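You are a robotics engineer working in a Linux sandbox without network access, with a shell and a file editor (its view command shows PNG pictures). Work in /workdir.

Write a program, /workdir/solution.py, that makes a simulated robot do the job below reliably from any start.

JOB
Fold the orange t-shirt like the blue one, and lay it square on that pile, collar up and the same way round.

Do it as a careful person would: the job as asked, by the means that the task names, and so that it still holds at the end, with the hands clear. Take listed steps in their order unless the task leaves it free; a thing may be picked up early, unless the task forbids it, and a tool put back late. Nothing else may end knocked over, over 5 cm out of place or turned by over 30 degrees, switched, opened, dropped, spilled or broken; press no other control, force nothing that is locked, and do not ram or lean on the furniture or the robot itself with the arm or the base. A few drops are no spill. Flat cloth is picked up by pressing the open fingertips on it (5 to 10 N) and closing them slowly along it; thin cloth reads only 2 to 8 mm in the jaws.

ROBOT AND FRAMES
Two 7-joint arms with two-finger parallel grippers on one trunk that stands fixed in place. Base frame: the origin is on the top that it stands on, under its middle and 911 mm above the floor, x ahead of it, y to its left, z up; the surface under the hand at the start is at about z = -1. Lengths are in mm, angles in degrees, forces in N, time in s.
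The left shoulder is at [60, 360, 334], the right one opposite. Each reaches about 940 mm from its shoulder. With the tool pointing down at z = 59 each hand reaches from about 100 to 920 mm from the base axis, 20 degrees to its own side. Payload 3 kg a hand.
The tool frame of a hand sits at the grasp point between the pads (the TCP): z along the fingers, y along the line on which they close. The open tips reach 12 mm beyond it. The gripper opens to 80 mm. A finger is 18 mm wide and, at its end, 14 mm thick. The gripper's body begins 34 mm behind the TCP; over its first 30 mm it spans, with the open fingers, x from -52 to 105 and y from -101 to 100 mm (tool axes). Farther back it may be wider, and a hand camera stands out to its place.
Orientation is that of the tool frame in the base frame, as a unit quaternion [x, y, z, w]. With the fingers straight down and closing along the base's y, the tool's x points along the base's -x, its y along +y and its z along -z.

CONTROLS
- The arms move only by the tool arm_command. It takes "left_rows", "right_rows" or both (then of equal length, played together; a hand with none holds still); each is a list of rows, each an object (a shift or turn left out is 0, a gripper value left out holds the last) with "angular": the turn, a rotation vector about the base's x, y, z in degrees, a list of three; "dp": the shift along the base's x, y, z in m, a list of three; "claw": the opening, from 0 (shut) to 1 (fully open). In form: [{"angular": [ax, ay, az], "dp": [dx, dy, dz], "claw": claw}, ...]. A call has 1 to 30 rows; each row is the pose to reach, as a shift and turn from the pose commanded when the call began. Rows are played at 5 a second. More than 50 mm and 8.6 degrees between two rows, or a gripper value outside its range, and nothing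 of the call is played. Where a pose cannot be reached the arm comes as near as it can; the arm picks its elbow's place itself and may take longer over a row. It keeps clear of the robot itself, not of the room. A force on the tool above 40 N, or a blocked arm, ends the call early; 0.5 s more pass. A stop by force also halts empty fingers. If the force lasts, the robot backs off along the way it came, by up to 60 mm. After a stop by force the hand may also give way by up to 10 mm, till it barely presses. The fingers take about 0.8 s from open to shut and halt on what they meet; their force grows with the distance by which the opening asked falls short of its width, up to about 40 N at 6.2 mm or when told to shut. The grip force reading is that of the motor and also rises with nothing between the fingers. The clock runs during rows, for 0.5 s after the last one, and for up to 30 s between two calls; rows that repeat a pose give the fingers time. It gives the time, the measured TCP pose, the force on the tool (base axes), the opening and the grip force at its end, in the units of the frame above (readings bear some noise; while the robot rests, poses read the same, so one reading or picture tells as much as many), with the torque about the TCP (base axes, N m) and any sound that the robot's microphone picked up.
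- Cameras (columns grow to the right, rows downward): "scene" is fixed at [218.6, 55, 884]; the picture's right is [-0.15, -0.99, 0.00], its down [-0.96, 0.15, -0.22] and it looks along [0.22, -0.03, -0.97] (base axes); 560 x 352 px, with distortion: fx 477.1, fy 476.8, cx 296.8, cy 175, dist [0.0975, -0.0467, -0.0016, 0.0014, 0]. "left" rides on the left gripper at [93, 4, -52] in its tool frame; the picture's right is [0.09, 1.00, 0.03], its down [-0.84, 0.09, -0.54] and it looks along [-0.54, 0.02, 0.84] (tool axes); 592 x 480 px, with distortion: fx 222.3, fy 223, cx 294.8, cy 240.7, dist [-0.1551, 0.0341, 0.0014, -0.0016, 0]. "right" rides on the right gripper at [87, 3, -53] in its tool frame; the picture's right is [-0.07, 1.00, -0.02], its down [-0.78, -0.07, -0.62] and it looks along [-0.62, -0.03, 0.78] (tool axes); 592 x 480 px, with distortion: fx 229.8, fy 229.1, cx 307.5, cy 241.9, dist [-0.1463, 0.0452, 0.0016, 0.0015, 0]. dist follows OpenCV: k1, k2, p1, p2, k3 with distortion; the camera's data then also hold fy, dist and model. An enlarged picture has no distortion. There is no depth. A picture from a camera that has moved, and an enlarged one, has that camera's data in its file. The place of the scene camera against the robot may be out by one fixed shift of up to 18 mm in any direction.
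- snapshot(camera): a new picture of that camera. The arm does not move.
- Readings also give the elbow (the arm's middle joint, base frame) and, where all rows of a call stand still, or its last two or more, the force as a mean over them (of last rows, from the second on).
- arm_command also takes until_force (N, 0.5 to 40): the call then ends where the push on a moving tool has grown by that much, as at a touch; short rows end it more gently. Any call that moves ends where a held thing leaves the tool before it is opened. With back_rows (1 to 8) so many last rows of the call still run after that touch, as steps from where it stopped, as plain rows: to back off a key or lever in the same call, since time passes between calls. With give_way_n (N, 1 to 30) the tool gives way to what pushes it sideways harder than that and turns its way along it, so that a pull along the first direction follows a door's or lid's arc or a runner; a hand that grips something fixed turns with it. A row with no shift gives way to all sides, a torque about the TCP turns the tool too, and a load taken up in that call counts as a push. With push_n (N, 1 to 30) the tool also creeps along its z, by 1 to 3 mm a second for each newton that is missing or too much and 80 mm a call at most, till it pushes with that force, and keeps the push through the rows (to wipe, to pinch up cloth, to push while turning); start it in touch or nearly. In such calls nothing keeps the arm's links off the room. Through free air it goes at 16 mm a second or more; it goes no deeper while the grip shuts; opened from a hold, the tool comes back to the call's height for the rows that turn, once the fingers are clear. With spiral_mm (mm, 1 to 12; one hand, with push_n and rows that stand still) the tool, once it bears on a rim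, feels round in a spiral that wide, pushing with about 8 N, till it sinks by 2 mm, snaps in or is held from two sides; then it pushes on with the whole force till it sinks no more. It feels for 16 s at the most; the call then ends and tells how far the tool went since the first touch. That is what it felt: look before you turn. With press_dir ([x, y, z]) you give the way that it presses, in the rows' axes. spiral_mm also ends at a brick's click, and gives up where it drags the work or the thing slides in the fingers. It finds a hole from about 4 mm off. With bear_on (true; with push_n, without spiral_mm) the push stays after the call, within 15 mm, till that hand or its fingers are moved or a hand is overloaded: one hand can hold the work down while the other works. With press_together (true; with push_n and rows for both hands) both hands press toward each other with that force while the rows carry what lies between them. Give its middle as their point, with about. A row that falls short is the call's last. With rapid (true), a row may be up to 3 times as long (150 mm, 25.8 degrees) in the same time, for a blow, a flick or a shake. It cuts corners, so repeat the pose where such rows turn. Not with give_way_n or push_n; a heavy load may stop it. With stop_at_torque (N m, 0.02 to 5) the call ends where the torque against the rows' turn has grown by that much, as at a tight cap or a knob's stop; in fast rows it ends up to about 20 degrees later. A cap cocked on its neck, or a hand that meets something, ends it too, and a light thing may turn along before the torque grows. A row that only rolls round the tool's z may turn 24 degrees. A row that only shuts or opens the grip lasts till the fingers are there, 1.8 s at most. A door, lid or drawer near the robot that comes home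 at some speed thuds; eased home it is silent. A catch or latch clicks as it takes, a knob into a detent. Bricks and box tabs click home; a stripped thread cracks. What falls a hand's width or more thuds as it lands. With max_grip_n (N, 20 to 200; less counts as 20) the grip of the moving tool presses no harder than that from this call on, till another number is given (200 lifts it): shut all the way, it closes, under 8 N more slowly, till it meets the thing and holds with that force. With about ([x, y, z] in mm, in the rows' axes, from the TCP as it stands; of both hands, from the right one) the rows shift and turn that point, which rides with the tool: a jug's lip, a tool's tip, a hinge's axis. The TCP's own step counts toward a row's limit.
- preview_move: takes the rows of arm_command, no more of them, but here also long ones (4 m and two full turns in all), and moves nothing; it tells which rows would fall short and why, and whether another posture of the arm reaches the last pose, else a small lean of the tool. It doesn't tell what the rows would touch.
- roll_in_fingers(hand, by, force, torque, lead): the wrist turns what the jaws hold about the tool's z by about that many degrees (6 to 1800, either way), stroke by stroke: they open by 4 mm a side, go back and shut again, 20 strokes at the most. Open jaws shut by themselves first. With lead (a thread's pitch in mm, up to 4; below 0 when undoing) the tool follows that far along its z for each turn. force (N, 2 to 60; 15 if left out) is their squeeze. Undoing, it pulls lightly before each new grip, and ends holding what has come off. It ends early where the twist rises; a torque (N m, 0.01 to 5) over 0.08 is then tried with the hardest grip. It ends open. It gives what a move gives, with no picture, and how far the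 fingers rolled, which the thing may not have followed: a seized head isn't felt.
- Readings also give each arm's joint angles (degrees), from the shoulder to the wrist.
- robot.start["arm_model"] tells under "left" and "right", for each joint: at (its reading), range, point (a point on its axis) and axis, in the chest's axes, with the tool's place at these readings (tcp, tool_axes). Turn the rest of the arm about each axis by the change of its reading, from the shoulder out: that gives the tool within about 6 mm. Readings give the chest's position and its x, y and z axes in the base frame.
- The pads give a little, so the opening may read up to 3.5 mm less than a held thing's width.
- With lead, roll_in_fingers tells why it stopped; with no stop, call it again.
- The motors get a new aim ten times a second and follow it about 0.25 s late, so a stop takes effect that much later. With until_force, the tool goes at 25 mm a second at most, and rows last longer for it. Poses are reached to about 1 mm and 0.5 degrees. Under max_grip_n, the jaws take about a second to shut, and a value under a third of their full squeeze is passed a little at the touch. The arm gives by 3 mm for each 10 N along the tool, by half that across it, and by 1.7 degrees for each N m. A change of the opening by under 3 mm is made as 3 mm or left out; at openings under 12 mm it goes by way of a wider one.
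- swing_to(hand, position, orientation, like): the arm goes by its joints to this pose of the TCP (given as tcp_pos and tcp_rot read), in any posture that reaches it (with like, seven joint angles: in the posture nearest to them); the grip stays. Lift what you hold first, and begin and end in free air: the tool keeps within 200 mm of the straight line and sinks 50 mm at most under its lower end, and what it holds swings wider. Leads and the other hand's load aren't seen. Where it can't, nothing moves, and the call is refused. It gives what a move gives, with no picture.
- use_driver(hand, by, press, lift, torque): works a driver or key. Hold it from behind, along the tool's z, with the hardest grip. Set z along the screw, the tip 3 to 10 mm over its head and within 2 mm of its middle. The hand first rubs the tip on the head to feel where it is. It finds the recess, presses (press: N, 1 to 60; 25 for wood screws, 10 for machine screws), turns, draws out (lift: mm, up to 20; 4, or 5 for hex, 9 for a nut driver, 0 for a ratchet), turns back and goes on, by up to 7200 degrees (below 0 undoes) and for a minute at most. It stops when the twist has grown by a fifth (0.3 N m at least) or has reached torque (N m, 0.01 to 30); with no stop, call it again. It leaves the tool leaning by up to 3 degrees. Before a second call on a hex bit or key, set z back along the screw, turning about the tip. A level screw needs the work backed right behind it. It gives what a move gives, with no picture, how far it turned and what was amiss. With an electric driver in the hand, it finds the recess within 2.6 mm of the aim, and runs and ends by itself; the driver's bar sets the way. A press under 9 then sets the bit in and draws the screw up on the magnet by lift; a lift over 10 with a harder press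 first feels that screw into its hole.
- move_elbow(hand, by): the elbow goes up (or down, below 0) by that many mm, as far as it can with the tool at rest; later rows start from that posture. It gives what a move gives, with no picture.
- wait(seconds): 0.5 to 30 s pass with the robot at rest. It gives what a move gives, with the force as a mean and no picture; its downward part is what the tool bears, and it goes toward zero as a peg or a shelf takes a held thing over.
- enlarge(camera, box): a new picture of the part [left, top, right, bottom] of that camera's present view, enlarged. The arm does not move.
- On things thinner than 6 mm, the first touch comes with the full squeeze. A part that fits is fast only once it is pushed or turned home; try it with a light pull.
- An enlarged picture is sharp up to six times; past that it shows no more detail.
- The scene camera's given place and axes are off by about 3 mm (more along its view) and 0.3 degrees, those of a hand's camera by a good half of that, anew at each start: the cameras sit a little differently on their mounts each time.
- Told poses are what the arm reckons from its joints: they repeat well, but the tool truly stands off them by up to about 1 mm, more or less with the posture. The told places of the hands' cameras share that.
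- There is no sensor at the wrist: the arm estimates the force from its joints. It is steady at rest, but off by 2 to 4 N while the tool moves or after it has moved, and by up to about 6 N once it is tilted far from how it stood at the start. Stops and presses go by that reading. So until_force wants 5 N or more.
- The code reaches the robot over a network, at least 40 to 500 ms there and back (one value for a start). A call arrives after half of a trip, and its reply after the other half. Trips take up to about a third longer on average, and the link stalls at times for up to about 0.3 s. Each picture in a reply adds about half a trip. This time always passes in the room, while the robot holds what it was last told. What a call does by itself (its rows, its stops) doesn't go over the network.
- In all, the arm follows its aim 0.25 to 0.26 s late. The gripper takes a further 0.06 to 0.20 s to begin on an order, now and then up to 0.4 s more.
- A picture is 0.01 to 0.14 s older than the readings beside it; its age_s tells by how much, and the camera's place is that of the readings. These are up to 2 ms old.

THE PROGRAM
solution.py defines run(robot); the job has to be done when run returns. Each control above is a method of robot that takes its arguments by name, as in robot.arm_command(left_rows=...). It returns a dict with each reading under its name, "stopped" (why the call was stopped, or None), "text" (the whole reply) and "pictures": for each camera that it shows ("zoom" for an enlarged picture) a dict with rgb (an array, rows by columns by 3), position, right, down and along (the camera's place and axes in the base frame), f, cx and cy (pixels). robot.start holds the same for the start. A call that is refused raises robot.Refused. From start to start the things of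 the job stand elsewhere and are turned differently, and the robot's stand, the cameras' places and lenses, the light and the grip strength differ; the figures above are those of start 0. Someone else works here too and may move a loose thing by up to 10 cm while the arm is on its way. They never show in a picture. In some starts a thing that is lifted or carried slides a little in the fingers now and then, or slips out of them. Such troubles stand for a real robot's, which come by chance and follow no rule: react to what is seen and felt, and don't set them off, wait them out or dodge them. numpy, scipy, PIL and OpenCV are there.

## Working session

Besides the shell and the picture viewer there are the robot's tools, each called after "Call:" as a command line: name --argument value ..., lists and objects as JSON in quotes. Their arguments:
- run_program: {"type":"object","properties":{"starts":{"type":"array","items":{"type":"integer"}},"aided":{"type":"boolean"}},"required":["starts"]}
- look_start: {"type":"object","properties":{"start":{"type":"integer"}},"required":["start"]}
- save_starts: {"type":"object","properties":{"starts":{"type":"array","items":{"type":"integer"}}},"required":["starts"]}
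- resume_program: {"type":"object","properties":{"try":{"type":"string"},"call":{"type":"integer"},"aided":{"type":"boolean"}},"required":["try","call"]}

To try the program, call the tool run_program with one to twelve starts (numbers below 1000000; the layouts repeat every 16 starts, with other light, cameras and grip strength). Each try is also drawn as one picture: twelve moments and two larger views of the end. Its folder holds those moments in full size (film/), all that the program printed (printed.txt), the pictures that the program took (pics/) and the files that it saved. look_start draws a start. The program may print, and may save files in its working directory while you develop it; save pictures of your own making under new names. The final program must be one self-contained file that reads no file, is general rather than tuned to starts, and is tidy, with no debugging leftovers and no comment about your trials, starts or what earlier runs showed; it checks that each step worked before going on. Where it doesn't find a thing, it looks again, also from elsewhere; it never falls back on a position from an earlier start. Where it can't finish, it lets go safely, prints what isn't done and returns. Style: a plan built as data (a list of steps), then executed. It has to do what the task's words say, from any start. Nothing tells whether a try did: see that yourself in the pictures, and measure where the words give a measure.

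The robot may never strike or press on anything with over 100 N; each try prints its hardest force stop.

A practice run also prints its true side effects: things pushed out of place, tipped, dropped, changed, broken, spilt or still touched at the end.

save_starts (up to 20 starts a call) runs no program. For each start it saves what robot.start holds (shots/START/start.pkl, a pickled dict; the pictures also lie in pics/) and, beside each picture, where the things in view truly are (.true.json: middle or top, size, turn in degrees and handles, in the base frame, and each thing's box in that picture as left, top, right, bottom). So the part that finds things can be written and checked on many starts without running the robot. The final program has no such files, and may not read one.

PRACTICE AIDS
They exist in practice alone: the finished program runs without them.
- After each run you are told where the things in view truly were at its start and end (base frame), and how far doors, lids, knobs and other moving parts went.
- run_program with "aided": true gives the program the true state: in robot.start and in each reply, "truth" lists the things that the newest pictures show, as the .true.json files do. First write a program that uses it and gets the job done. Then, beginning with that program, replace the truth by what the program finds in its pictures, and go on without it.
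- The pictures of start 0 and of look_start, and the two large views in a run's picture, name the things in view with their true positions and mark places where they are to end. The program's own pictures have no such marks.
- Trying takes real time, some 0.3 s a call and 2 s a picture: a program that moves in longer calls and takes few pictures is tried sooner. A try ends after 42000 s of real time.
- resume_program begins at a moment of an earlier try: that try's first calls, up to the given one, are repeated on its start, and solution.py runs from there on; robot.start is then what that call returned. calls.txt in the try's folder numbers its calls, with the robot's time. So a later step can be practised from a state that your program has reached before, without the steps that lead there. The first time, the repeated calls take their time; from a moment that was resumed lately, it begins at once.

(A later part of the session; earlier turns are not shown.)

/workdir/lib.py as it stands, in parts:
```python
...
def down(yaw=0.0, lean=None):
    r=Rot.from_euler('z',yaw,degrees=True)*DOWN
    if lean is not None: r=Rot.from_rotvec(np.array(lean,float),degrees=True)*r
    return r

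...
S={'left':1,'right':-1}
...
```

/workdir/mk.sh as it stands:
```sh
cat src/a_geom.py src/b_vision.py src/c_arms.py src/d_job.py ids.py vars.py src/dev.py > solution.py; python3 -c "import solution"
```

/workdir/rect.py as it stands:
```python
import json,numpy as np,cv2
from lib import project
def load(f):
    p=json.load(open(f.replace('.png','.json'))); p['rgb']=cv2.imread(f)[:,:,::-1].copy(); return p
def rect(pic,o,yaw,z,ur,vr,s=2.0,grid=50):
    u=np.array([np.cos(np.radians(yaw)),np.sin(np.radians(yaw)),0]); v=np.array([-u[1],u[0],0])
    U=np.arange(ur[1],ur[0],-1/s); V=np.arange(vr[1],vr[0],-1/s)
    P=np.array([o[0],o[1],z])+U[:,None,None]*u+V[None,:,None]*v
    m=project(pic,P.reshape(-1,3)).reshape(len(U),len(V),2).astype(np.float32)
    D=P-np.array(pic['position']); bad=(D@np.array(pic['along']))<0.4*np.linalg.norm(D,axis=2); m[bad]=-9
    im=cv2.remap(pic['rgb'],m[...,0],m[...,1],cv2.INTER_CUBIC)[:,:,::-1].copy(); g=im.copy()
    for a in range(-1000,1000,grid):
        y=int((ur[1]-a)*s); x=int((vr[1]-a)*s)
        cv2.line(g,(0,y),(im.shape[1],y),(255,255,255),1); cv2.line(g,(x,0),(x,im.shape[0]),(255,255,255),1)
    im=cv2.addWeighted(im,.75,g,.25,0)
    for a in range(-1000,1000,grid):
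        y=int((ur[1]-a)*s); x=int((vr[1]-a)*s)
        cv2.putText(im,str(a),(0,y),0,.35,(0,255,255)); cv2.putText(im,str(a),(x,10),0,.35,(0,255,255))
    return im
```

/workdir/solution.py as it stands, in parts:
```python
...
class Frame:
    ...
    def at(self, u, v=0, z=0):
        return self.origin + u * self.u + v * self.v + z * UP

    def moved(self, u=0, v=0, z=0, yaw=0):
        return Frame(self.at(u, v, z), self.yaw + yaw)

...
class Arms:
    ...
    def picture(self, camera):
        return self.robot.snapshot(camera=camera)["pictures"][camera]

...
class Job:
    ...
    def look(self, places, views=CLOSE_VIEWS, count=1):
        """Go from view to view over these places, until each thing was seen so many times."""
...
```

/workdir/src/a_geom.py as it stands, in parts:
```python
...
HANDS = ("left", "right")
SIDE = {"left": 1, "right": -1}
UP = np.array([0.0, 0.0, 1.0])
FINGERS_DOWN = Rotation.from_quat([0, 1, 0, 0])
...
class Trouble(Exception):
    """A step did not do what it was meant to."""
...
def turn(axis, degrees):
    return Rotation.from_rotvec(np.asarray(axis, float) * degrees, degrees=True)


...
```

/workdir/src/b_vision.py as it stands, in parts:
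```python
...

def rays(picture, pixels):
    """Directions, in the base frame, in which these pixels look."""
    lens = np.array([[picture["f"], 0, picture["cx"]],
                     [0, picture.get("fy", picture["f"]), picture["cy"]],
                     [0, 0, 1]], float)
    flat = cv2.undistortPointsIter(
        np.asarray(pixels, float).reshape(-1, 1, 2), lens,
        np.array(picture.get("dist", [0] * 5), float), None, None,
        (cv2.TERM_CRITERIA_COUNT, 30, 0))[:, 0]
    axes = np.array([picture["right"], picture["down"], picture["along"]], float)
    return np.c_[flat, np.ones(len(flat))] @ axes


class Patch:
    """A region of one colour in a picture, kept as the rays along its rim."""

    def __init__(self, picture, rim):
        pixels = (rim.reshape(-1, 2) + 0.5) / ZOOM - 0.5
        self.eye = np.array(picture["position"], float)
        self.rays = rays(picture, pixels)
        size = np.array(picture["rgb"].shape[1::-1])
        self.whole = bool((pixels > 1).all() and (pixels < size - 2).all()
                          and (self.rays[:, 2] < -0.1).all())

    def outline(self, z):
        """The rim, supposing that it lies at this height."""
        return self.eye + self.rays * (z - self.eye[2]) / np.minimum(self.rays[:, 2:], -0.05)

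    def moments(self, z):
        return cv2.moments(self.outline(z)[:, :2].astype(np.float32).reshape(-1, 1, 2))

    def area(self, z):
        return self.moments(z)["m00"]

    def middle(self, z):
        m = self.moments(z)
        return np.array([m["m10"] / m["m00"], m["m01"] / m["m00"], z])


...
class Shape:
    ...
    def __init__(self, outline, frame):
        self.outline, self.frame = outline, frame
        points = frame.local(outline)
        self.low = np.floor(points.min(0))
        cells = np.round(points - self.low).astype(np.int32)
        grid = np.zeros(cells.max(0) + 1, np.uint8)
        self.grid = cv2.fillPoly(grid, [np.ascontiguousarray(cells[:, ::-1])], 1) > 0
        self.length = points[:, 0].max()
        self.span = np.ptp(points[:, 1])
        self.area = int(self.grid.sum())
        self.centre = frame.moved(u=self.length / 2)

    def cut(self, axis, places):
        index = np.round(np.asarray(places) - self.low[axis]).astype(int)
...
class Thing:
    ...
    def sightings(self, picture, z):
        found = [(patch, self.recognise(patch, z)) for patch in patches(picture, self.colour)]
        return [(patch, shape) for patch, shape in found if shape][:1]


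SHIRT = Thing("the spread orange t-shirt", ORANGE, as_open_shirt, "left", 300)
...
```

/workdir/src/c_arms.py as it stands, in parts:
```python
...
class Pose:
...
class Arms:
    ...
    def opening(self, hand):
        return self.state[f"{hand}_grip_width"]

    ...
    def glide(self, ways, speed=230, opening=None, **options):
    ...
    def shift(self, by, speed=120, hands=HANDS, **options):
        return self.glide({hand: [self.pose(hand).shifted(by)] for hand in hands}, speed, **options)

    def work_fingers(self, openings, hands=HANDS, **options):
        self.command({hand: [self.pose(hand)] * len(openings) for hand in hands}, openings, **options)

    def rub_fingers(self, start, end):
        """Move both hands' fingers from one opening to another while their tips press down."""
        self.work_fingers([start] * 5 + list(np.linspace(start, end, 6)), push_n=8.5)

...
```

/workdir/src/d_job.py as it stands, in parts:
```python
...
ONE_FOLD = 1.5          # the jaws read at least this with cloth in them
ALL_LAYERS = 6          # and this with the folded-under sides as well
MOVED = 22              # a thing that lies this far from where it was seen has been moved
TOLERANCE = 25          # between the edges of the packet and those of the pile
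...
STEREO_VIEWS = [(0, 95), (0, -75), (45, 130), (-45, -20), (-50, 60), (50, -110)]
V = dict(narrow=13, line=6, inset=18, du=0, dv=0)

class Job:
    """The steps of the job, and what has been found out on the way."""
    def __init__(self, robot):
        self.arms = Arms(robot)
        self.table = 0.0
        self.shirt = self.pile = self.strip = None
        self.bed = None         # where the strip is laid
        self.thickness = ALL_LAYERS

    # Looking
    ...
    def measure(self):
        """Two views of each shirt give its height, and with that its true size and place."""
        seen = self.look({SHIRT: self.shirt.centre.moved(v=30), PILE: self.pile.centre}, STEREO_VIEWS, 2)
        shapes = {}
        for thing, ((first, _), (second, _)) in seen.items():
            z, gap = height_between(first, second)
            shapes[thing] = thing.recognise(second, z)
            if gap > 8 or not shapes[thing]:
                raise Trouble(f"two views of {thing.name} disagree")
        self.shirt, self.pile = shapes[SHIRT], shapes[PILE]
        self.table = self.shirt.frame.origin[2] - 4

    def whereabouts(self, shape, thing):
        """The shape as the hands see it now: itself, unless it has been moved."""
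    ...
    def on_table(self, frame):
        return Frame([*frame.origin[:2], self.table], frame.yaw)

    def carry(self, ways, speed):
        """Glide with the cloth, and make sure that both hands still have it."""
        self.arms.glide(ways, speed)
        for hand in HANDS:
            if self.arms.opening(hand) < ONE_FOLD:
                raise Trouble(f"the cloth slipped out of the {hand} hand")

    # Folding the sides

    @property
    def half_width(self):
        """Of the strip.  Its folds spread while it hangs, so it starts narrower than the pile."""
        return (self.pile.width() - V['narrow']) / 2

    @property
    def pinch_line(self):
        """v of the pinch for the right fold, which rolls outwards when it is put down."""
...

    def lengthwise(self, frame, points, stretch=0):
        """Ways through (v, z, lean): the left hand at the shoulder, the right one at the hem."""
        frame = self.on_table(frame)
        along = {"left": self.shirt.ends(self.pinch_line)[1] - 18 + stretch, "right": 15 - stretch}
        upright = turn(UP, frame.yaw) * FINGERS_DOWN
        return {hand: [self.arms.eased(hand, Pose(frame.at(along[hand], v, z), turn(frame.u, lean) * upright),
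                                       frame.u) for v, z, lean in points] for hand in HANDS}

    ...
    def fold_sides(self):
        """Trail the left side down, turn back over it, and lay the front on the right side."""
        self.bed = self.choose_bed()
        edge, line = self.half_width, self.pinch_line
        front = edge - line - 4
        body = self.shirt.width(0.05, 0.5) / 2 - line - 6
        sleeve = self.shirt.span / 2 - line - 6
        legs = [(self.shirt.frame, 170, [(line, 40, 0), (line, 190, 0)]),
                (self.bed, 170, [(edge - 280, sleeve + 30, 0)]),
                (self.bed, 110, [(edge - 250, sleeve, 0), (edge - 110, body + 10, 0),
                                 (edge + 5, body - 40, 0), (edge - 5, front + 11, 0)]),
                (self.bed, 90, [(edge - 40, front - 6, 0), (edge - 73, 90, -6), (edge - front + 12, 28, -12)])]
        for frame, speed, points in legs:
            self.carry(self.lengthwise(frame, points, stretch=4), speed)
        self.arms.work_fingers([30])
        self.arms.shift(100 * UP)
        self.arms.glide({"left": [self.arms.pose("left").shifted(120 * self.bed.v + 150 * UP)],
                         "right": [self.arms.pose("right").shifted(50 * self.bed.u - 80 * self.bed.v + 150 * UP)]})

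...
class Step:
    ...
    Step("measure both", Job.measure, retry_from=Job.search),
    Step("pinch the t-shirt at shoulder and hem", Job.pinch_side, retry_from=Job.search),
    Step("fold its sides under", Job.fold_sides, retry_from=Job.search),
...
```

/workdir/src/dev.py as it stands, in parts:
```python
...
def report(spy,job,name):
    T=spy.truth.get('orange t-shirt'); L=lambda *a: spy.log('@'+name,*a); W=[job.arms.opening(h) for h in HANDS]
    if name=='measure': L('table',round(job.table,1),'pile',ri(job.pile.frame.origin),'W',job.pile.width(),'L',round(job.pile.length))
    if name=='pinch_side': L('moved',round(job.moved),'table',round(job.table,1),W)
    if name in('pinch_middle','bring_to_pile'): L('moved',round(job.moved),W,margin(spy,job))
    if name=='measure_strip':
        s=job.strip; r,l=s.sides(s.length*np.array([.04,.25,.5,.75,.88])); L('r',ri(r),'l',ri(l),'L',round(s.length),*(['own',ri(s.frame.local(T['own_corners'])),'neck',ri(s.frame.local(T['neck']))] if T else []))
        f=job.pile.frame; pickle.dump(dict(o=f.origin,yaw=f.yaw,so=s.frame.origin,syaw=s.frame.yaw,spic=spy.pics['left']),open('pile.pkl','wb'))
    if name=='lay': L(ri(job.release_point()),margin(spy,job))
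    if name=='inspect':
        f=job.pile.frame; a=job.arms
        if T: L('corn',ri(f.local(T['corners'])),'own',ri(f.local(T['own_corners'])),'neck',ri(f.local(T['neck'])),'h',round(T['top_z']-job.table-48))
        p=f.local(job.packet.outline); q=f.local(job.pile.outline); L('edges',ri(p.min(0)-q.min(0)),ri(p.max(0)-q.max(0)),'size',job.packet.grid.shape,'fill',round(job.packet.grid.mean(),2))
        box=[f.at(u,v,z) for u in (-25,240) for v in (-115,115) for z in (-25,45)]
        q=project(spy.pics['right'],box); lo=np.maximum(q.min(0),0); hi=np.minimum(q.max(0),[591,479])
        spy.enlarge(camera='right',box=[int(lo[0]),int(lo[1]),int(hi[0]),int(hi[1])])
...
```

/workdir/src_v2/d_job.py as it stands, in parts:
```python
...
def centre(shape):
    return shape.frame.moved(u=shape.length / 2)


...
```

View /workdir/m1.png

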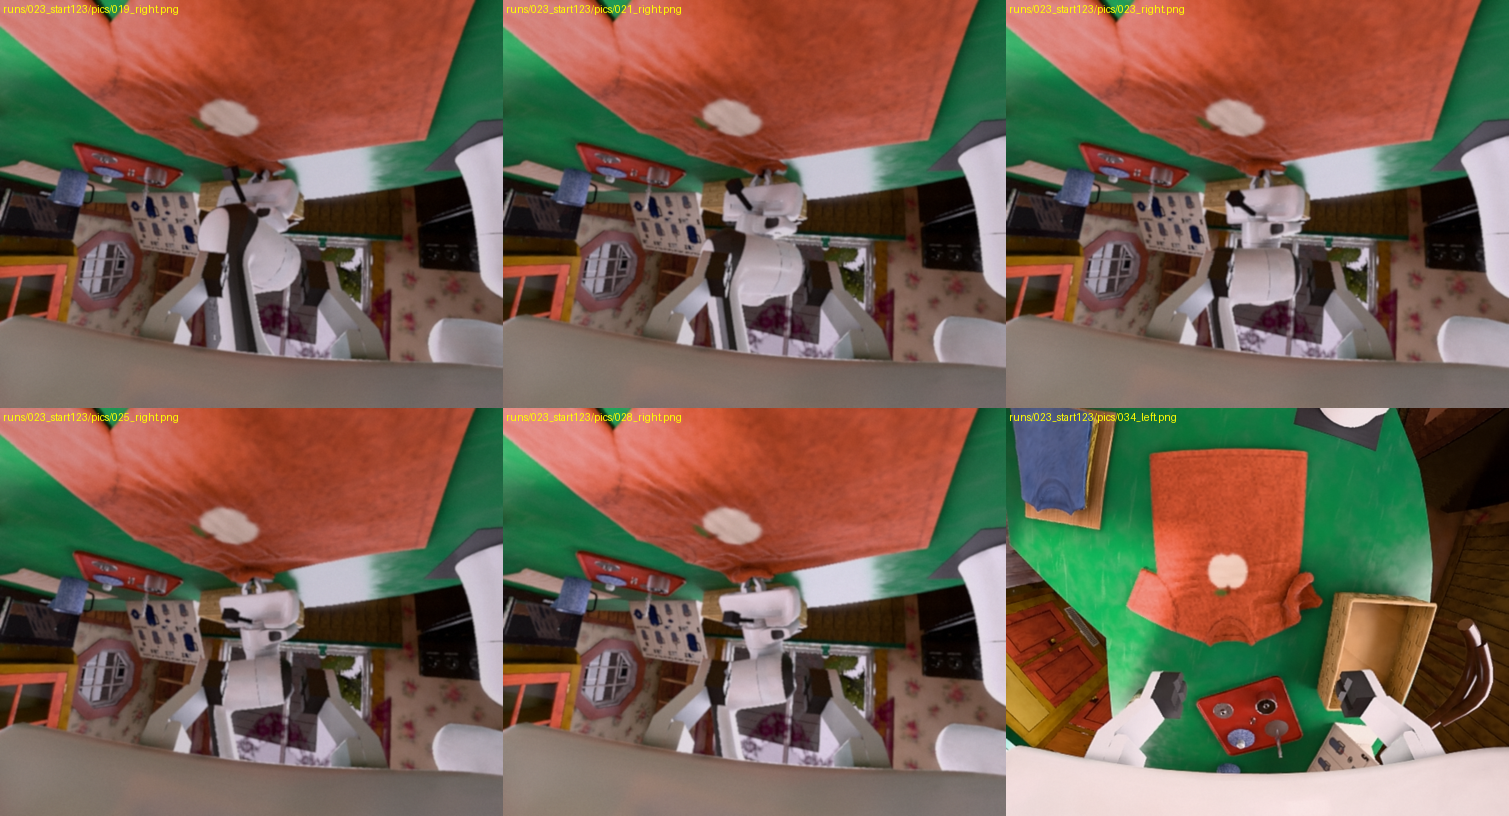

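```bash
cd /workdir && grep -h '^@measure_strip' runs/014*/log.txt runs/018*/log.txt | cut -c1-200; echo; grep -h '^@inspect' runs/018*/log.txt | cut -c1-220; ls runs/018_start123/pics | head -30; cat runs/018_start123/pics/008_left.json 2>/dev/null | head -c 700; cat lib.py | head -40; cat show.py; ls runs
```

```text
@measure_strip r [-87, -87, -87, -88, -87] l [88, 87, 88, 87, 86] L 445 at [2, 15] own [[7, 13], [8, -25], [348, 66], [340, -71]] neck [435, 10] h 22
@measure_strip r [-81, -79, -80, -93, -79] l [76, 79, 80, 82, 82] L 444 at [-3, -52] own [[4, -10], [5, -13], [345, 67], [344, -87]] neck [432, 7] h 22
@measure_strip r [-86, -86, -88, -87, -84] l [86, 87, 88, 86, 85] L 443 at [6, -17] own [[7, 16], [12, -24], [349, 67], [341, -76]] neck [437, 10] h 22
@measure_strip r [-86, -85, -86, -84, -82] l [83, 84, 87, 84, 82] L 445 at [-9, -73] own [[2, 14], [10, -16], [349, 70], [333, -80]] neck [434, 11] h 23
@measure_strip r [-83, -84, -86, -85, -82] l [82, 84, 86, 84, 84] L 441 at [3, -56] own [[4, 4], [8, -15], [347, 65], [341, -81]] neck [433, 7] h 23
@measure_strip r [-84, -86, -86, -85, -83] l [84, 85, 87, 85, 85] L 442 at [3, -74] own [[4, 12], [12, -17], [345, 64], [342, -81]] neck [435, 6] h 21
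@measure_strip r [-83, -85, -86, -84, -78] l [84, 85, 86, 83, 84] L 445 at [-2, 17] own [[4, 2], [8, -18], [346, 66], [345, -81]] neck [435, 4] h 25
@measure_strip r [-85, -86, -85, -86, -84] l [85, 85, 86, 86, 86] L 445 at [-4, -74] own [[8, 7], [10, -16], [349, 68], [344, -78]] neck [436, 8] h 21
@measure_strip r [-84, -81, -78, -76, -71] l [76, 78, 80, 73, 72] L 450 own [[4, 2], [4, -12], [343, 49], [331, -85]] neck [431, 8]
@measure_strip r [-79, -80, -78, -84, -75] l [73, 79, 81, 76, 75] L 437 own [[9, -2], [3, -6], [345, 62], [333, -82]] neck [430, 2]
@measure_strip r [-84, -78, -76, -73, -70] l [82, 79, 77, 72, 72] L 445 own [[5, 13], [10, -5], [346, 39], [305, -64]] neck [435, 11]
@measure_strip r [-80, -79, -80, -80, -75] l [78, 80, 81, 79, 81] L 445 own [[5, 3], [5, 0], [344, 52], [348, -79]] neck [432, -8]
@measure_strip r [-81, -77, -78, -94, -77] l [77, 78, 78, 77, 78] L 442 own [[8, -4], [6, -7], [345, 65], [348, -85]] neck [433, 10]
@measure_strip r [-80, -83, -82, -87, -76] l [76, 82, 84, 79, 77] L 445 own [[14, -2], [12, -6], [350, 63], [340, -85]] neck [437, 1]
@measure_strip r [-80, -83, -82, -80, -76] l [84, 82, 83, 79, 78] L 442 own [[3, 19], [2, -5], [341, 62], [336, -74]] neck [432, 5]

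@inspect corn [[196, -89], [196, 84], [1, 72], [4, -82]] own [[207, 20], [202, -15], [120, 51], [117, -82]] neck [205, 1] h 34
@inspect edges [-3, -3] [4, -7] size (227, 174) fill 0.92
@inspect corn [[198, -97], [210, 82], [8, 73], [11, -76]] own [[208, 4], [212, -31], [131, 64], [132, -78]] neck [214, 2] h 29
@inspect edges [4, -3] [6, -10] size (218, 175) fill 0.91
@inspect corn [[211, -75], [205, 92], [3, 66], [0, -74]] own [[217, 60], [200, -47], [129, 37], [98, -79]] neck [211, 1] h 33
@inspect edges [-8, -14] [11, 1] size (230, 195) fill 0.89
@inspect corn [[196, -93], [186, 100], [0, 70], [-1, -82]] own [[207, 14], [205, -24], [116, 67], [159, -48]] neck [206, 3] h 33
@inspect edges [-2, -4] [11, 14] size (228, 199) fill 0.86
@inspect corn [[200, -81], [202, 94], [1, 80], [-1, -71]] own [[210, 9], [203, -18], [153, 54], [163, -58]] neck [211, 4] h 29
@inspect edges [-6, 0] [6, 9] size (228, 189) fill 0.9
@inspect corn [[195, 86], [-8, 69], [-1, -82], [192, -94]] own [[198, 2], [204, -35], [117, 64], [119, -81]] neck [206, 7] h 31
@inspect edges [-9, -4] [3, -3] size (229, 185) fill 0.92
@inspect corn [[197, -96], [201, 91], [6, 86], [-2, -73]] own [[206, 27], [208, -39], [123, 71], [152, -5]] neck [211, 4] h 30
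@inspect edges [-5, -6] [11, 3] size (232, 190) fill 0.9
000_left.json
000_left.png
000_right.json
000_right.png
000_scene.json
000_scene.png
002_left.json
002_left.png
003_right.json
003_right.png
006_left.json
006_left.png
007_right.json
007_right.png
009_left.json
009_left.png
010_right.json
010_right.png
013_left.json
013_left.png
014_right.json
014_right.png
028_left.json
028_left.png
029_right.json
029_right.png
032_left.json
032_left.png
033_right.json
033_right.png
import numpy as np, cv2, time, pickle
from scipy.spatial.transform import Rotation as Rot

HANDS=('left','right')
DOWN=Rot.from_quat([0,1,0,0])
def down(yaw=0.0, lean=None):
    r=Rot.from_euler('z',yaw,degrees=True)*DOWN
    if lean is not None: r=Rot.from_rotvec(np.array(lean,float),degrees=True)*r
    return r

class Bot:
    def __init__(s,robot):
        s.r=robot; s.last=robot.start; s.truth={}
        s.take(robot.start)
        s.claw={h:min(1,s.last[h+'_grip_width']/80) if s.last[h+'_grip_width']>15 else 0 for h in HANDS}
        s.cmd={h:(s.pos(h),s.rot(h)) for h in HANDS}
        s.n=0
    def take(s,rep):
        if 'left_tcp_pos' in rep: s.last=rep
        tr=rep.get('truth')
        if tr:
            if isinstance(tr,dict): tr=tr.get('things',[])
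            for t in tr: s.truth[t['name']]=t
        return rep
    def pos(s,h): return np.array(s.last[h+'_tcp_pos'],float)
    def rot(s,h): return Rot.from_quat(s.last[h+'_tcp_rot'])
    def force(s,h): return np.array(s.last[h+'_contact_force'],float)
    def sync(s,hs=HANDS):
        for h in hs: s.cmd[h]=(s.pos(h),s.rot(h))
    def log(s,tag):
        L=s.last
        print(f"[{tag}] t={L['t']} stop={L.get('stopped')}",*[f"{h[0].upper()} p={L[h+'_tcp_pos']} f={L[h+'_contact_force']} w={L[h+'_grip_width']} g={L[h+'_finger_force']}" for h in HANDS],*s.extra())
    def extra(s):
        return [l[:300] for l in s.last['text'].split('\n') if not l.startswith(('left_','right_','chest','t:','left joints','right joints'))]
    def play(s,paths,**kw):
        """paths: hand -> list of (pos, rot, claw), equal lengths"""
        n=len(next(iter(paths.values())))
        for a in range(0,n,30):
            args={}
            for h,p in paths.items():
# top views (rectified, pile frame, blue's box drawn) and side zooms of a batch
import glob,sys,pickle,numpy as np,cv2
from rect import load,rect
T=[]
for d in sys.argv[1:]:
    try: p=pickle.load(open(d+'/pile.pkl','rb'))
    except: continue
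    z=sorted(glob.glob(d+'/pics/*_zoom.png'))
    top=z[-1] if len(z)>0 else sorted(glob.glob(d+'/pics/*_right.png'))[-1]
    s=1.2; im=rect(load(top),p['o'],p['yaw'],p['o'][2]+18,(-35,250),(-135,135),s,grid=1000)
    cv2.rectangle(im,(int((135-88.5)*s),int((250-213)*s)),(int((135+88.5)*s),int(250*s)),(255,255,0),1)
    cv2.putText(im,d[5:],(5,25),0,.5,(255,255,255))
    side=np.zeros((130,im.shape[1],3),np.uint8)
    if len(z)>1:
        a=cv2.imread(z[-2])[::-1,::-1]; h,w=a.shape[:2]; side=cv2.resize(a[int(h*.36):int(h*.74),int(w*.13):int(w*.87)],side.shape[1::-1],interpolation=cv2.INTER_AREA)
    T.append(np.vstack([im,side]) if len(z)>1 else im)
while len(T)%4: T.append(T[0]*0)
cv2.imwrite('m1.png',np.vstack([np.hstack(T[i:i+4]) for i in range(0,len(T),4)]))
002_start4
003_start4
004_start12
004_start4
005_start4
006_start4
008_start100
008_start20
008_start36
008_start52
008_start68
008_start84
009_start0
009_start1
009_start10
009_start11
009_start12
009_start2
009_start3
009_start5
009_start6
009_start7
009_start8
009_start9
010_start13
010_start14
010_start15
010_start16
010_start17
010_start18
010_start23
010_start31
011_start0
011_start12
011_start13
011_start14
011_start15
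011_start2
011_start3
011_start8
012_start3
013_start3
014_start0
014_start10
014_start12
014_start13
014_start14
014_start15
014_start2
014_start8
015_start13
016_start13
017_start13
018_start113
018_start116
018_start117
018_start118
018_start119
018_start121
018_start123
018_start125
019_start123
020_start123
021_start123
022_start123
023_start123
```

```bash
cd /workdir && cp -r src src_v3 && python3 - <<'E'
p='src/b_vision.py'; s=open(p).read()
old=s[s.index('def rays('):s.index('class Patch:')]
new='''def camera(picture):
    """The axes, the lens matrix and the distortion of the picture's camera."""
    lens = [[picture["f"], 0, picture["cx"]],
            [0, picture.get("fy", picture["f"]), picture["cy"]],
            [0, 0, 1]]
    axes = [picture["right"], picture["down"], picture["along"]]
    return [np.array(part, float) for part in (axes, lens, picture.get("dist", [0] * 5))]


def rays(picture, pixels):
    """Directions, in the base frame, in which these pixels look."""
    axes, lens, distortion = camera(picture)
    flat = cv2.undistortPointsIter(np.asarray(pixels, float).reshape(-1, 1, 2), lens, distortion,
                                   None, None, (cv2.TERM_CRITERIA_COUNT, 30, 0))[:, 0]
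    return np.c_[flat, np.ones(len(flat))] @ axes


def tints(picture, points):
    """How the colours that show at these points differ from grey."""
    axes, lens, distortion = camera(picture)
    seen = np.subtract(points, picture["position"]) @ axes.T
    pixels, _ = cv2.projectPoints(seen, np.zeros(3), np.zeros(3), lens, distortion)
    rgb = cv2.remap(np.asarray(picture["rgb"], np.float32) + 1, pixels.astype(np.float32), None,
                    cv2.INTER_LINEAR, borderMode=cv2.BORDER_REPLICATE)[:, 0]
    return rgb / rgb.sum(1, keepdims=True) - 1 / 3


'''
s=s.replace(old,new)
s=s.replace('''        self.eye = np.array(picture["position"], float)
''','''        self.picture = picture
        self.eye = np.array(picture["position"], float)
''')
s=s.replace("self.span = np.ptp(points[:, 1])","self.span = 2 * abs(points[:, 1]).max()")
s=s.replace('''        self.centre = frame.moved(u=self.length / 2)
''','''        self.centre = frame.moved(u=self.length / 2)
        self.left_tip = frame.moved(*points[points[:, 1].argmax()])
''')
s+='''

def tip_touches(shirt, picture):
    """Whether something other than the table, in shade or glare, shows beside the left sleeve's tip."""
    middle = shirt.centre.origin
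    table = np.median(tints(picture, middle + 1.1 * (shirt.outline - middle)), axis=0)
    beside = tints(picture, [shirt.left_tip.at(u, v) for u in (-6, 0, 6) for v in (14, 17, 20)])
    share = np.clip(beside @ table / (table @ table + 1e-9), 0, 1.5)
    return np.median(np.linalg.norm(beside - np.outer(share, table), axis=1))
'''
open(p,'w').write(s)
E
sh mk.sh; cat rect.py | head -20; cat > tt.py <<'E'
import glob,re,numpy as np,json,cv2
import solution as S
from multiprocessing import Pool
def load(p):
    d=json.load(open(p[:-4]+'.json')); d=d.get('camera',d) if isinstance(d.get('camera'),dict) else d; d['rgb']=cv2.imread(p)[:,:,::-1]; return d
def one(d):
    out=[]
    for p in sorted(glob.glob(d+'/pics/*_left.png'))[1:4]:
        pic=load(p); s=S.SHIRT.sightings(pic,3)
        out.append('%.3f'%S.tip_touches(s[0][1],pic) if s else '-')
    return int(d.split('start')[1])%16,d[5:],out
ds=[d for r in ('008','009','010','011','014','018') for d in glob.glob(f'runs/{r}_*')]
for r in sorted(Pool(4).map(one,ds)): print(*r)
E
python3 tt.py
```

```text
import json,numpy as np,cv2
from lib import project
def load(f):
    p=json.load(open(f.replace('.png','.json'))); p['rgb']=cv2.imread(f)[:,:,::-1].copy(); return p
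def rect(pic,o,yaw,z,ur,vr,s=2.0,grid=50):
    u=np.array([np.cos(np.radians(yaw)),np.sin(np.radians(yaw)),0]); v=np.array([-u[1],u[0],0])
    U=np.arange(ur[1],ur[0],-1/s); V=np.arange(vr[1],vr[0],-1/s)
    P=np.array([o[0],o[1],z])+U[:,None,None]*u+V[None,:,None]*v
    m=project(pic,P.reshape(-1,3)).reshape(len(U),len(V),2).astype(np.float32)
    D=P-np.array(pic['position']); bad=(D@np.array(pic['along']))<0.4*np.linalg.norm(D,axis=2); m[bad]=-9
    im=cv2.remap(pic['rgb'],m[...,0],m[...,1],cv2.INTER_CUBIC)[:,:,::-1].copy(); g=im.copy()
    for a in range(-1000,1000,grid):
        y=int((ur[1]-a)*s); x=int((vr[1]-a)*s)
        cv2.line(g,(0,y),(im.shape[1],y),(255,255,255),1); cv2.line(g,(x,0),(x,im.shape[0]),(255,255,255),1)
    im=cv2.addWeighted(im,.75,g,.25,0)
    for a in range(-1000,1000,grid):
        y=int((ur[1]-a)*s); x=int((vr[1]-a)*s)
        cv2.putText(im,str(a),(0,y),0,.35,(0,255,255)); cv2.putText(im,str(a),(x,10),0,.35,(0,255,255))
    return im
0 009_start0 ['0.006', '0.007']
0 010_start16 ['0.003', '0.003']
0 011_start0 ['0.004', '0.004', '0.005']
0 014_start0 ['0.006', '0.008', '0.004']
1 009_start1 ['0.029', '0.032']
1 010_start17 ['0.044', '0.055']
1 018_start113 ['0.075', '0.077', '0.110']
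2 009_start2 ['0.071', '0.067']
2 010_start18 ['0.009', '0.012']
2 011_start2 ['0.066', '0.068', '0.073']
2 014_start2 ['0.063', '0.054', '0.067']
3 009_start3 ['0.073', '0.074']
3 011_start3 ['0.068', '0.059', '0.074']
4 008_start100 ['0.003', '-', '-']
4 008_start20 ['0.003', '-', '-']
4 008_start36 ['0.014', '-', '-']
4 008_start52 ['0.010', '-', '-']
4 008_start68 ['0.034', '-', '-']
4 008_start84 ['0.017', '-', '-']
4 018_start116 ['0.020', '0.013', '0.024']
5 009_start5 ['0.011', '0.031']
5 018_start117 ['0.023', '0.022', '0.023']
6 009_start6 ['0.006', '0.005']
6 018_start118 ['0.013', '0.017', '0.014']
7 009_start7 ['0.004', '0.003']
7 010_start23 ['0.013', '0.014']
7 018_start119 ['0.012', '0.009', '0.020']
8 009_start8 ['0.108', '0.127']
8 011_start8 ['0.084', '0.129', '0.144']
8 014_start8 ['0.129', '0.105', '0.135']
9 009_start9 ['0.018', '0.017']
9 018_start121 ['0.013', '0.013', '0.014']
10 009_start10 ['0.005', '0.002']
10 014_start10 ['0.004', '0.003', '0.005']
11 009_start11 ['0.228', '0.227']
11 018_start123 ['0.250', '0.206', '0.230']
12 009_start12 ['0.238', '0.255']
12 011_start12 ['0.234', '0.225', '0.263']
12 014_start12 ['0.236', '0.221', '0.216']
13 010_start13 ['0.115']
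13 011_start13 ['0.092', '0.045', '0.125']
13 014_start13 ['0.118', '0.067', '0.108']
13 018_start125 ['0.058', '0.022', '0.050']
14 010_start14 ['0.018', '0.016']
14 011_start14 ['0.011', '0.017', '0.014']
14 014_start14 ['0.016', '0.015', '0.012']
15 010_start15 ['0.054', '0.069']
15 010_start31 ['0.039', '0.047']
15 011_start15 ['0.053', '0.051', '0.069']
15 014_start15 ['0.056', '0.057', '0.079']
```

```bash
cd /workdir && python3 - <<'E'
def sub(p,*pairs):
    s=open(p).read()
    for a,b in pairs:
        assert s.count(a)==1,(p,a,s.count(a)); s=s.replace(a,b)
    open(p,'w').write(s)
sub('src/b_vision.py',("np.outer(share, table), axis=1))\n","np.outer(share, table), axis=1)) > 0.14\n"))
s=open('src/c_arms.py').read()
s=s[:s.index('    def rub_fingers')]+'''    def rub_fingers(self, start, end, hands):
        """Move the fingers from one opening to another while their tips press down."""
        self.work_fingers([start] * 5 + list(np.linspace(start, end, 6)), hands, push_n=8.5)

    def pinch(self, opening, thickness, hands=HANDS):
        """Pinch up the cloth under the hands.  A pinch that is too thin is smoothed out again."""
        self.shift(-35 * UP, 25, hands, until_force=6)
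        self.rub_fingers(opening, 0, hands)
        if min(self.opening(hand) for hand in hands) < thickness:
            self.rub_fingers(0, opening, hands)
            raise Trouble("a hand caught too little cloth")

    def swing_back(self, hand, state):
        """Return to the pose and the posture of an earlier reading."""
        with suppress(self.robot.Refused):
            self.state = self.robot.swing_to(
                hand=hand, position=list(state[f"{hand}_tcp_pos"]),
                orientation=list(state[f"{hand}_tcp_rot"]), like=list(state[f"{hand}_joint angles"]))
'''
open('src/c_arms.py','w').write(s)
sub('src/d_job.py',
("V = dict(narrow=13, line=6, inset=18, du=0, dv=0)","V = dict(narrow=10, line=6, inset=18, du=0, dv=0, taper=5)"),
("        self.thickness = ALL_LAYERS\n","        self.sleeve_touches = False\n        self.thickness = ALL_LAYERS\n"),
("        self.table = self.shirt.frame.origin[2] - 4\n","        self.table = self.shirt.frame.origin[2] - 4\n        self.sleeve_touches = any(tip_touches(self.shirt, patch.picture) for patch, _ in seen[SHIRT])\n"),
('''make sure that both hands still have it."""
        self.arms.glide(ways, speed)
        for hand in HANDS:''','''make sure that the hands still have it."""
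        self.arms.glide(ways, speed)
        for hand in ways:'''),
("    # Folding the sides\n",'''    # Freeing the sleeve

    def at_sleeve(self, points):
        """The left hand's way through (v, z, lean) at the sleeve's tip, with its back outwards."""
        tip = self.on_table(self.shirt.left_tip)
        upright = turn(UP, tip.yaw + 90) * FINGERS_DOWN
        return {"left": [Pose(tip.at(-10, v, z), turn(tip.u, lean) * upright) for v, z, lean in points]}

    def free_sleeve(self):
        """A sleeve that lies against something may be caught on it and drag it along.

        The hand levers the tip away, while its back keeps the other thing in place.
        """
        if not self.sleeve_touches:
            return
        arms, before = self.arms, self.arms.state
        arms.glide(self.at_sleeve([(-45, 170, 20)]), opening=40)
        arms.glide(self.at_sleeve([(-45, 32, 20)]), speed=70)
        arms.pinch(40, ONE_FOLD, ["left"])
        self.carry(self.at_sleeve([(-53, 22, 5), (-70, 22, -10)]), 40)
        for v, lean in ((-85, -20), (-103, -30), (-125, -40)):
            self.carry(self.at_sleeve([(v, 22, lean)]), 40)
            if abs(self.shirt.frame.u @ arms.state["left_torque"]) < CAUGHT:
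                break
        else:
            raise Trouble("it is still caught")
        self.carry(self.at_sleeve([(-65, 22, 10)]), 60)
        arms.work_fingers([40], ["left"])
        arms.glide(self.at_sleeve([(-80, 200, 10)]))
        arms.swing_back("left", before)
        self.measure()

    # Folding the sides
'''),
("MOVED = 22 ","CAUGHT = 0.8            # N m on the wrist while the sleeve is levered at and still held fast\nMOVED = 22 "),
('''    def lengthwise(self, frame, points, stretch=0):''','''    def lengthwise(self, frame, points, stretch=0, slant=0):'''),
('''frame.at(along[hand], v, z), turn(frame.u, lean) * upright),
                                       frame.u)''','''frame.at(along[hand], v, z + SIDE[hand] * slant / 2), turn(frame.u, lean) * upright),
                                       frame.u)'''),
("self.carry(self.lengthwise(frame, points, stretch=4), speed)","self.carry(self.lengthwise(frame, points, stretch=4, slant=V['taper']), speed)"),
("front = edge - line - 4","front = edge - line - 3"),
('''    Step("pinch the t-shirt at''','''    Step("free the sleeve from what it touches", Job.free_sleeve, retry_from=Job.search),
    Step("pinch the t-shirt at'''),
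)
sub('src/dev.py',("'L',round(job.pile.length))","'L',round(job.pile.length),'touch',job.sleeve_touches,'span',round(job.shirt.span))"))
E
sh mk.sh; cat fake.py | head -50; cat ids.py | head -c 300
```

```text
# kinematic stand-in: replays survey pictures by re-projection, to catch coding errors
import pickle,glob,numpy as np,sys
from rect import load
from scipy.spatial.transform import Rotation as R
import solution as S
class Fake:
    class Refused(Exception): pass
    def __init__(s,n):
        s.start=pickle.load(open(f'shots/{n}/start.pkl','rb')); s.st=dict(s.start); s.k=0
        P=[load(f) for f in sorted(glob.glob(f'runs/008_start{n}/pics/*.png'))]
        s.q=[P[i] for i in (3,4,3,4,4,6,3,4,5,6,5,6,4,4,13,13,13,13,13)]
    def snapshot(s,camera): return {'pictures':{camera:s.q.pop(0)}}
    def enlarge(s,**k): return {}
    def preview_move(s,**k): return {'text':'ok'}
    def arm_command(s,**kw):
        for h in S.HANDS:
            rows=kw.get(h+'_rows')
            if not rows: continue
            assert len(rows)<=30
            d=np.array([[0,0,0]]+[r['dp'] for r in rows])*1000; a=R.from_rotvec([[0,0,0]]+[r['angular'] for r in rows],degrees=True)
            assert np.linalg.norm(np.diff(d,axis=0),axis=1).max()<=50 and np.degrees((a[1:]*a[:-1].inv()).magnitude()).max()<=8.6
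            s.st[h+'_tcp_pos']=np.array(s.st[h+'_tcp_pos'])+d[-1]; s.st[h+'_tcp_pos'][2]=max(s.st[h+'_tcp_pos'][2],5); s.st[h+'_tcp_rot']=(a[-1]*R.from_quat(s.st[h+'_tcp_rot'])).as_quat()
            if 'claw' in rows[-1]: assert 0<=rows[-1]['claw']<=1; s.st[h+'_grip_width']=max(rows[-1]['claw']*80,3.3 if len(s.q)>9 else 8)
        return dict(s.st,pictures={})
S.run(Fake(36)); print(*[l for l in open('log.txt') if not l.startswith(' #')])
IDS={(218.6, 55.0, 884.0): 0, (645.3, 203.6, 910.1): 16, (200.1, 1.3, 923.3): 32, (343.2, 36.3, 887.6): 48, (300.7, 49.7, 876.4): 1, (578.9, 170.4, 924.3): 17, (671.6, 339.9, 883.6): 2, (263.9, 363.5, 911.8): 18, (595.8, 349.5, 876.4): 3, (47.3, 225.8, 843.1): 4, (250.9, 46.5, 862.3): 20, (248.6, 24
```

Call:
run_program --starts '[27,43,28,129,133,135]' --aided true

```text
start 27: the program ran to its end; ended at 119 s after 57 calls; force stops 0; side effects: none; picture: runs/024_start27/film.png
truly, at the start (base frame, mm): orange t-shirt middle [463.0, 176.0, 2.0], its own corners (two of the hem, then the upper outer ends) [[200.0, 285.0, 1.0], [275.0, -39.0, 2.0], [632.0, -44.0, 2.0], [517.0, 447.0, 7.0]], the middle of its top edge [660.0, 222.0, 1.0], 100% lying open; splint basket middle [605.0, 577.0, 42.0], turned -80.0 degrees; folded blue t-shirt middle [320.0, -235.0, 37.0]; folded yellow t-shirt middle [314.0, -241.0, 17.0]; linen board middle [318.0, -239.0, 3.0], turned -92.0 degrees; coffee strainer middle [819.0, 359.0, 21.0], turned 33.0 degrees
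truly, at the end (base frame, mm): orange t-shirt middle [448.0, 158.0, 22.0], its own corners (two of the hem, then the upper outer ends) [[347.0, 128.0, 1.0], [365.0, 97.0, 1.0], [461.0, 213.0, 4.0], [442.0, 106.0, 0.0]], the middle of its top edge [558.0, 186.0, 1.0], 26% lying open; folded blue t-shirt middle [320.0, -235.0, 37.0]; folded yellow t-shirt middle [314.0, -241.0, 17.0]; linen board middle [318.0, -239.0, 3.0], turned -92.0 degrees
truly, parts that move: peninsula drawer slides from 0 (shut) to 382 (open) mm: 59 at the start, 59 to 59 on the way, 59 at the end
Could not bring it to the pile: the left hand ended 163 mm short of its place.
Could not check the side folds: the sides came out badly folded (173 by 233 mm).
Not done: check the side folds; pinch it across its middle; bring it to the pile; lay it on the pile, folded in half; let go of it; pat the fold flat; check that it lies square on the pile.

start 43: the program ran to its end; ended at 140 s after 68 calls; force stops 0; side effects: none; picture: runs/024_start43/film.png
truly, at the start (base frame, mm): orange t-shirt middle [463.0, 176.0, 2.0], its own corners (two of the hem, then the upper outer ends) [[200.0, 285.0, 1.0], [275.0, -39.0, 2.0], [632.0, -44.0, 2.0], [517.0, 447.0, 7.0]], the middle of its top edge [660.0, 222.0, 1.0], 100% lying open; splint basket middle [605.0, 577.0, 42.0], turned -80.0 degrees; cider vinegar bottle middle [900.0, 16.0, 106.0], turned -67.0 degrees; coffee strainer middle [819.0, 359.0, 21.0], turned 33.0 degrees; folded blue t-shirt middle [320.0, -235.0, 37.0]
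truly, at the end (base frame, mm): orange t-shirt middle [316.0, -238.0, 56.0], its own corners (two of the hem, then the upper outer ends) [[421.0, -225.0, 55.0], [415.0, -264.0, 56.0], [356.0, -173.0, 63.0], [359.0, -283.0, 55.0]], the middle of its top edge [427.0, -232.0, 56.0], 25% lying open; folded blue t-shirt middle [316.0, -235.0, 34.0]; folded yellow t-shirt middle [313.0, -241.0, 16.0]; linen board middle [318.0, -239.0, 3.0], turned -92.0 degrees
truly, parts that move: peninsula drawer slides from 0 (shut) to 382 (open) mm: 59 at the start, 59 to 59 on the way, 59 at the end
The orange t-shirt lies folded on the pile.

start 28: the program ran to its end; ended at 146 s after 68 calls; force stops 0; side effects: none; picture: runs/024_start28/film.png
truly, at the start (base frame, mm): orange t-shirt middle [463.0, 142.0, 0.0], its own corners (two of the hem, then the upper outer ends) [[220.0, 291.0, 0.0], [244.0, -41.0, 0.0], [596.0, -101.0, 0.0], [558.0, 401.0, 3.0]], the middle of its top edge [665.0, 157.0, 0.0], 100% lying open; splint basket middle [596.0, 519.0, 40.0], turned -88.0 degrees; oregano shaker middle [880.0, -69.0, 44.0], turned 171.0 degrees; folded blue t-shirt middle [294.0, -202.0, 35.0]; folded yellow t-shirt middle [290.0, -209.0, 16.0]; linen board middle [294.0, -206.0, 2.0], turned -80.0 degrees
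truly, at the end (base frame, mm): orange t-shirt middle [282.0, -210.0, 56.0], its own corners (two of the hem, then the upper outer ends) [[381.0, -161.0, 52.0], [390.0, -230.0, 58.0], [306.0, -135.0, 64.0], [324.0, -283.0, 59.0]], the middle of its top edge [393.0, -174.0, 54.0], 27% lying open; folded blue t-shirt middle [294.0, -202.0, 34.0]; folded yellow t-shirt middle [290.0, -209.0, 15.0]; linen board middle [294.0, -206.0, 2.0], turned -80.0 degrees; splint basket middle [596.0, 519.0, 40.0], turned -88.0 degrees
truly, parts that move: peninsula drawer slides from 0 (shut) to 382 (open) mm: -0 at the start, -0 to -0 on the way, -0 at the end
The orange t-shirt lies folded on the pile.

start 129: the program ran to its end; ended at 95 s after 53 calls; force stops 0; side effects: none; picture: runs/024_start129/film.png
truly, at the start (base frame, mm): orange t-shirt middle [531.0, 129.0, -4.0], its own corners (two of the hem, then the upper outer ends) [[342.0, 344.0, -5.0], [267.0, 19.0, -4.0], [585.0, -143.0, -4.0], [699.0, 349.0, -4.0]], the middle of its top edge [728.0, 83.0, -5.0], 100% lying open; oregano shaker middle [540.0, 583.0, 40.0], turned 34.0 degrees; cider vinegar bottle middle [923.0, -65.0, 101.0], turned 179.0 degrees; folded blue t-shirt middle [379.0, -263.0, 31.0]; splint basket middle [737.0, 507.0, 36.0], turned -98.0 degrees; folded yellow t-shirt middle [372.0, -268.0, 11.0]; linen board middle [377.0, -266.0, -2.0], turned -101.0 degrees; percolator lid middle [911.0, 94.0, 17.0], turned -61.0 degrees
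truly, at the end (base frame, mm): orange t-shirt middle [372.0, -268.0, 50.0], its own corners (two of the hem, then the upper outer ends) [[482.0, -250.0, 48.0], [465.0, -333.0, 51.0], [422.0, -254.0, 54.0], [422.0, -315.0, 50.0]], the middle of its top edge [479.0, -291.0, 48.0], 29% lying open; folded blue t-shirt middle [378.0, -262.0, 29.0]; folded yellow t-shirt middle [372.0, -268.0, 11.0]; linen board middle [377.0, -266.0, -2.0], turned -101.0 degrees
truly, parts that move: peninsula drawer slides from 0 (shut) to 382 (open) mm: -0 at the start, -0 to -0 on the way, -0 at the end
Could not check that it lies square on the pile: an edge of the folded t-shirt lies 28 mm from the pile's.
Not done: check that it lies square on the pile.

start 133: the program ran to its end; ended at 102 s after 52 calls; force stops 0; side effects: none; picture: runs/024_start133/film.png
truly, at the start (base frame, mm): orange t-shirt middle [447.0, 119.0, -7.0], its own corners (two of the hem, then the upper outer ends) [[252.0, 328.0, -8.0], [187.0, 2.0, -7.0], [509.0, -151.0, -7.0], [609.0, 344.0, -6.0]], the middle of its top edge [645.0, 79.0, -8.0], 100% lying open; splint basket middle [634.0, 542.0, 33.0], turned -103.0 degrees; corn relish jar middle [317.0, 570.0, 52.0], turned 39.0 degrees; green goblet middle [863.0, -105.0, 66.0], turned 39.0 degrees; folded blue t-shirt middle [346.0, -259.0, 28.0]; folded yellow t-shirt middle [343.0, -266.0, 8.0]; linen board middle [346.0, -263.0, -5.0], turned -77.0 degrees; coffee strainer middle [821.0, 244.0, 13.0], turned 37.0 degrees
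truly, at the end (base frame, mm): orange t-shirt middle [338.0, -262.0, 47.0], its own corners (two of the hem, then the upper outer ends) [[429.0, -217.0, 49.0], [438.0, -247.0, 52.0], [354.0, -190.0, 52.0], [381.0, -331.0, 48.0]], the middle of its top edge [450.0, -242.0, 44.0], 25% lying open; folded blue t-shirt middle [345.0, -259.0, 26.0]; folded yellow t-shirt middle [342.0, -266.0, 8.0]; linen board middle [346.0, -263.0, -5.0], turned -77.0 degrees
truly, parts that move: peninsula drawer slides from 0 (shut) to 382 (open) mm: 0 at the start, 0 to 0 on the way, 0 at the end
The orange t-shirt lies folded on the pile.

start 135: the program ran to its end; ended at 100 s after 52 calls; force stops 0; side effects: none; picture: runs/024_start135/film.png
truly, at the start (base frame, mm): orange t-shirt middle [530.0, 103.0, -8.0], its own corners (two of the hem, then the upper outer ends) [[283.0, 246.0, -8.0], [315.0, -85.0, -8.0], [668.0, -137.0, -7.0], [619.0, 365.0, -7.0]], the middle of its top edge [731.0, 122.0, -8.0], 100% lying open; black olives can middle [476.0, 596.0, 45.0], turned 176.0 degrees; folded blue t-shirt middle [361.0, -229.0, 28.0]; folded yellow t-shirt middle [355.0, -235.0, 8.0]; linen board middle [359.0, -233.0, -6.0], turned -99.0 degrees; splint basket middle [737.0, 553.0, 33.0], turned -74.0 degrees
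truly, at the end (base frame, mm): orange t-shirt middle [353.0, -227.0, 48.0], its own corners (two of the hem, then the upper outer ends) [[458.0, -230.0, 52.0], [453.0, -261.0, 53.0], [393.0, -168.0, 51.0], [371.0, -314.0, 50.0]], the middle of its top edge [468.0, -234.0, 52.0], 25% lying open; folded blue t-shirt middle [360.0, -229.0, 26.0]; folded yellow t-shirt middle [354.0, -235.0, 7.0]; linen board middle [359.0, -233.0, -6.0], turned -99.0 degrees
truly, parts that move: peninsula drawer slides from 0 (shut) to 382 (open) mm: 40.4 at the start, 40.4 to 40.4 on the way, 40.4 at the end
The orange t-shirt lies folded on the pile.
```

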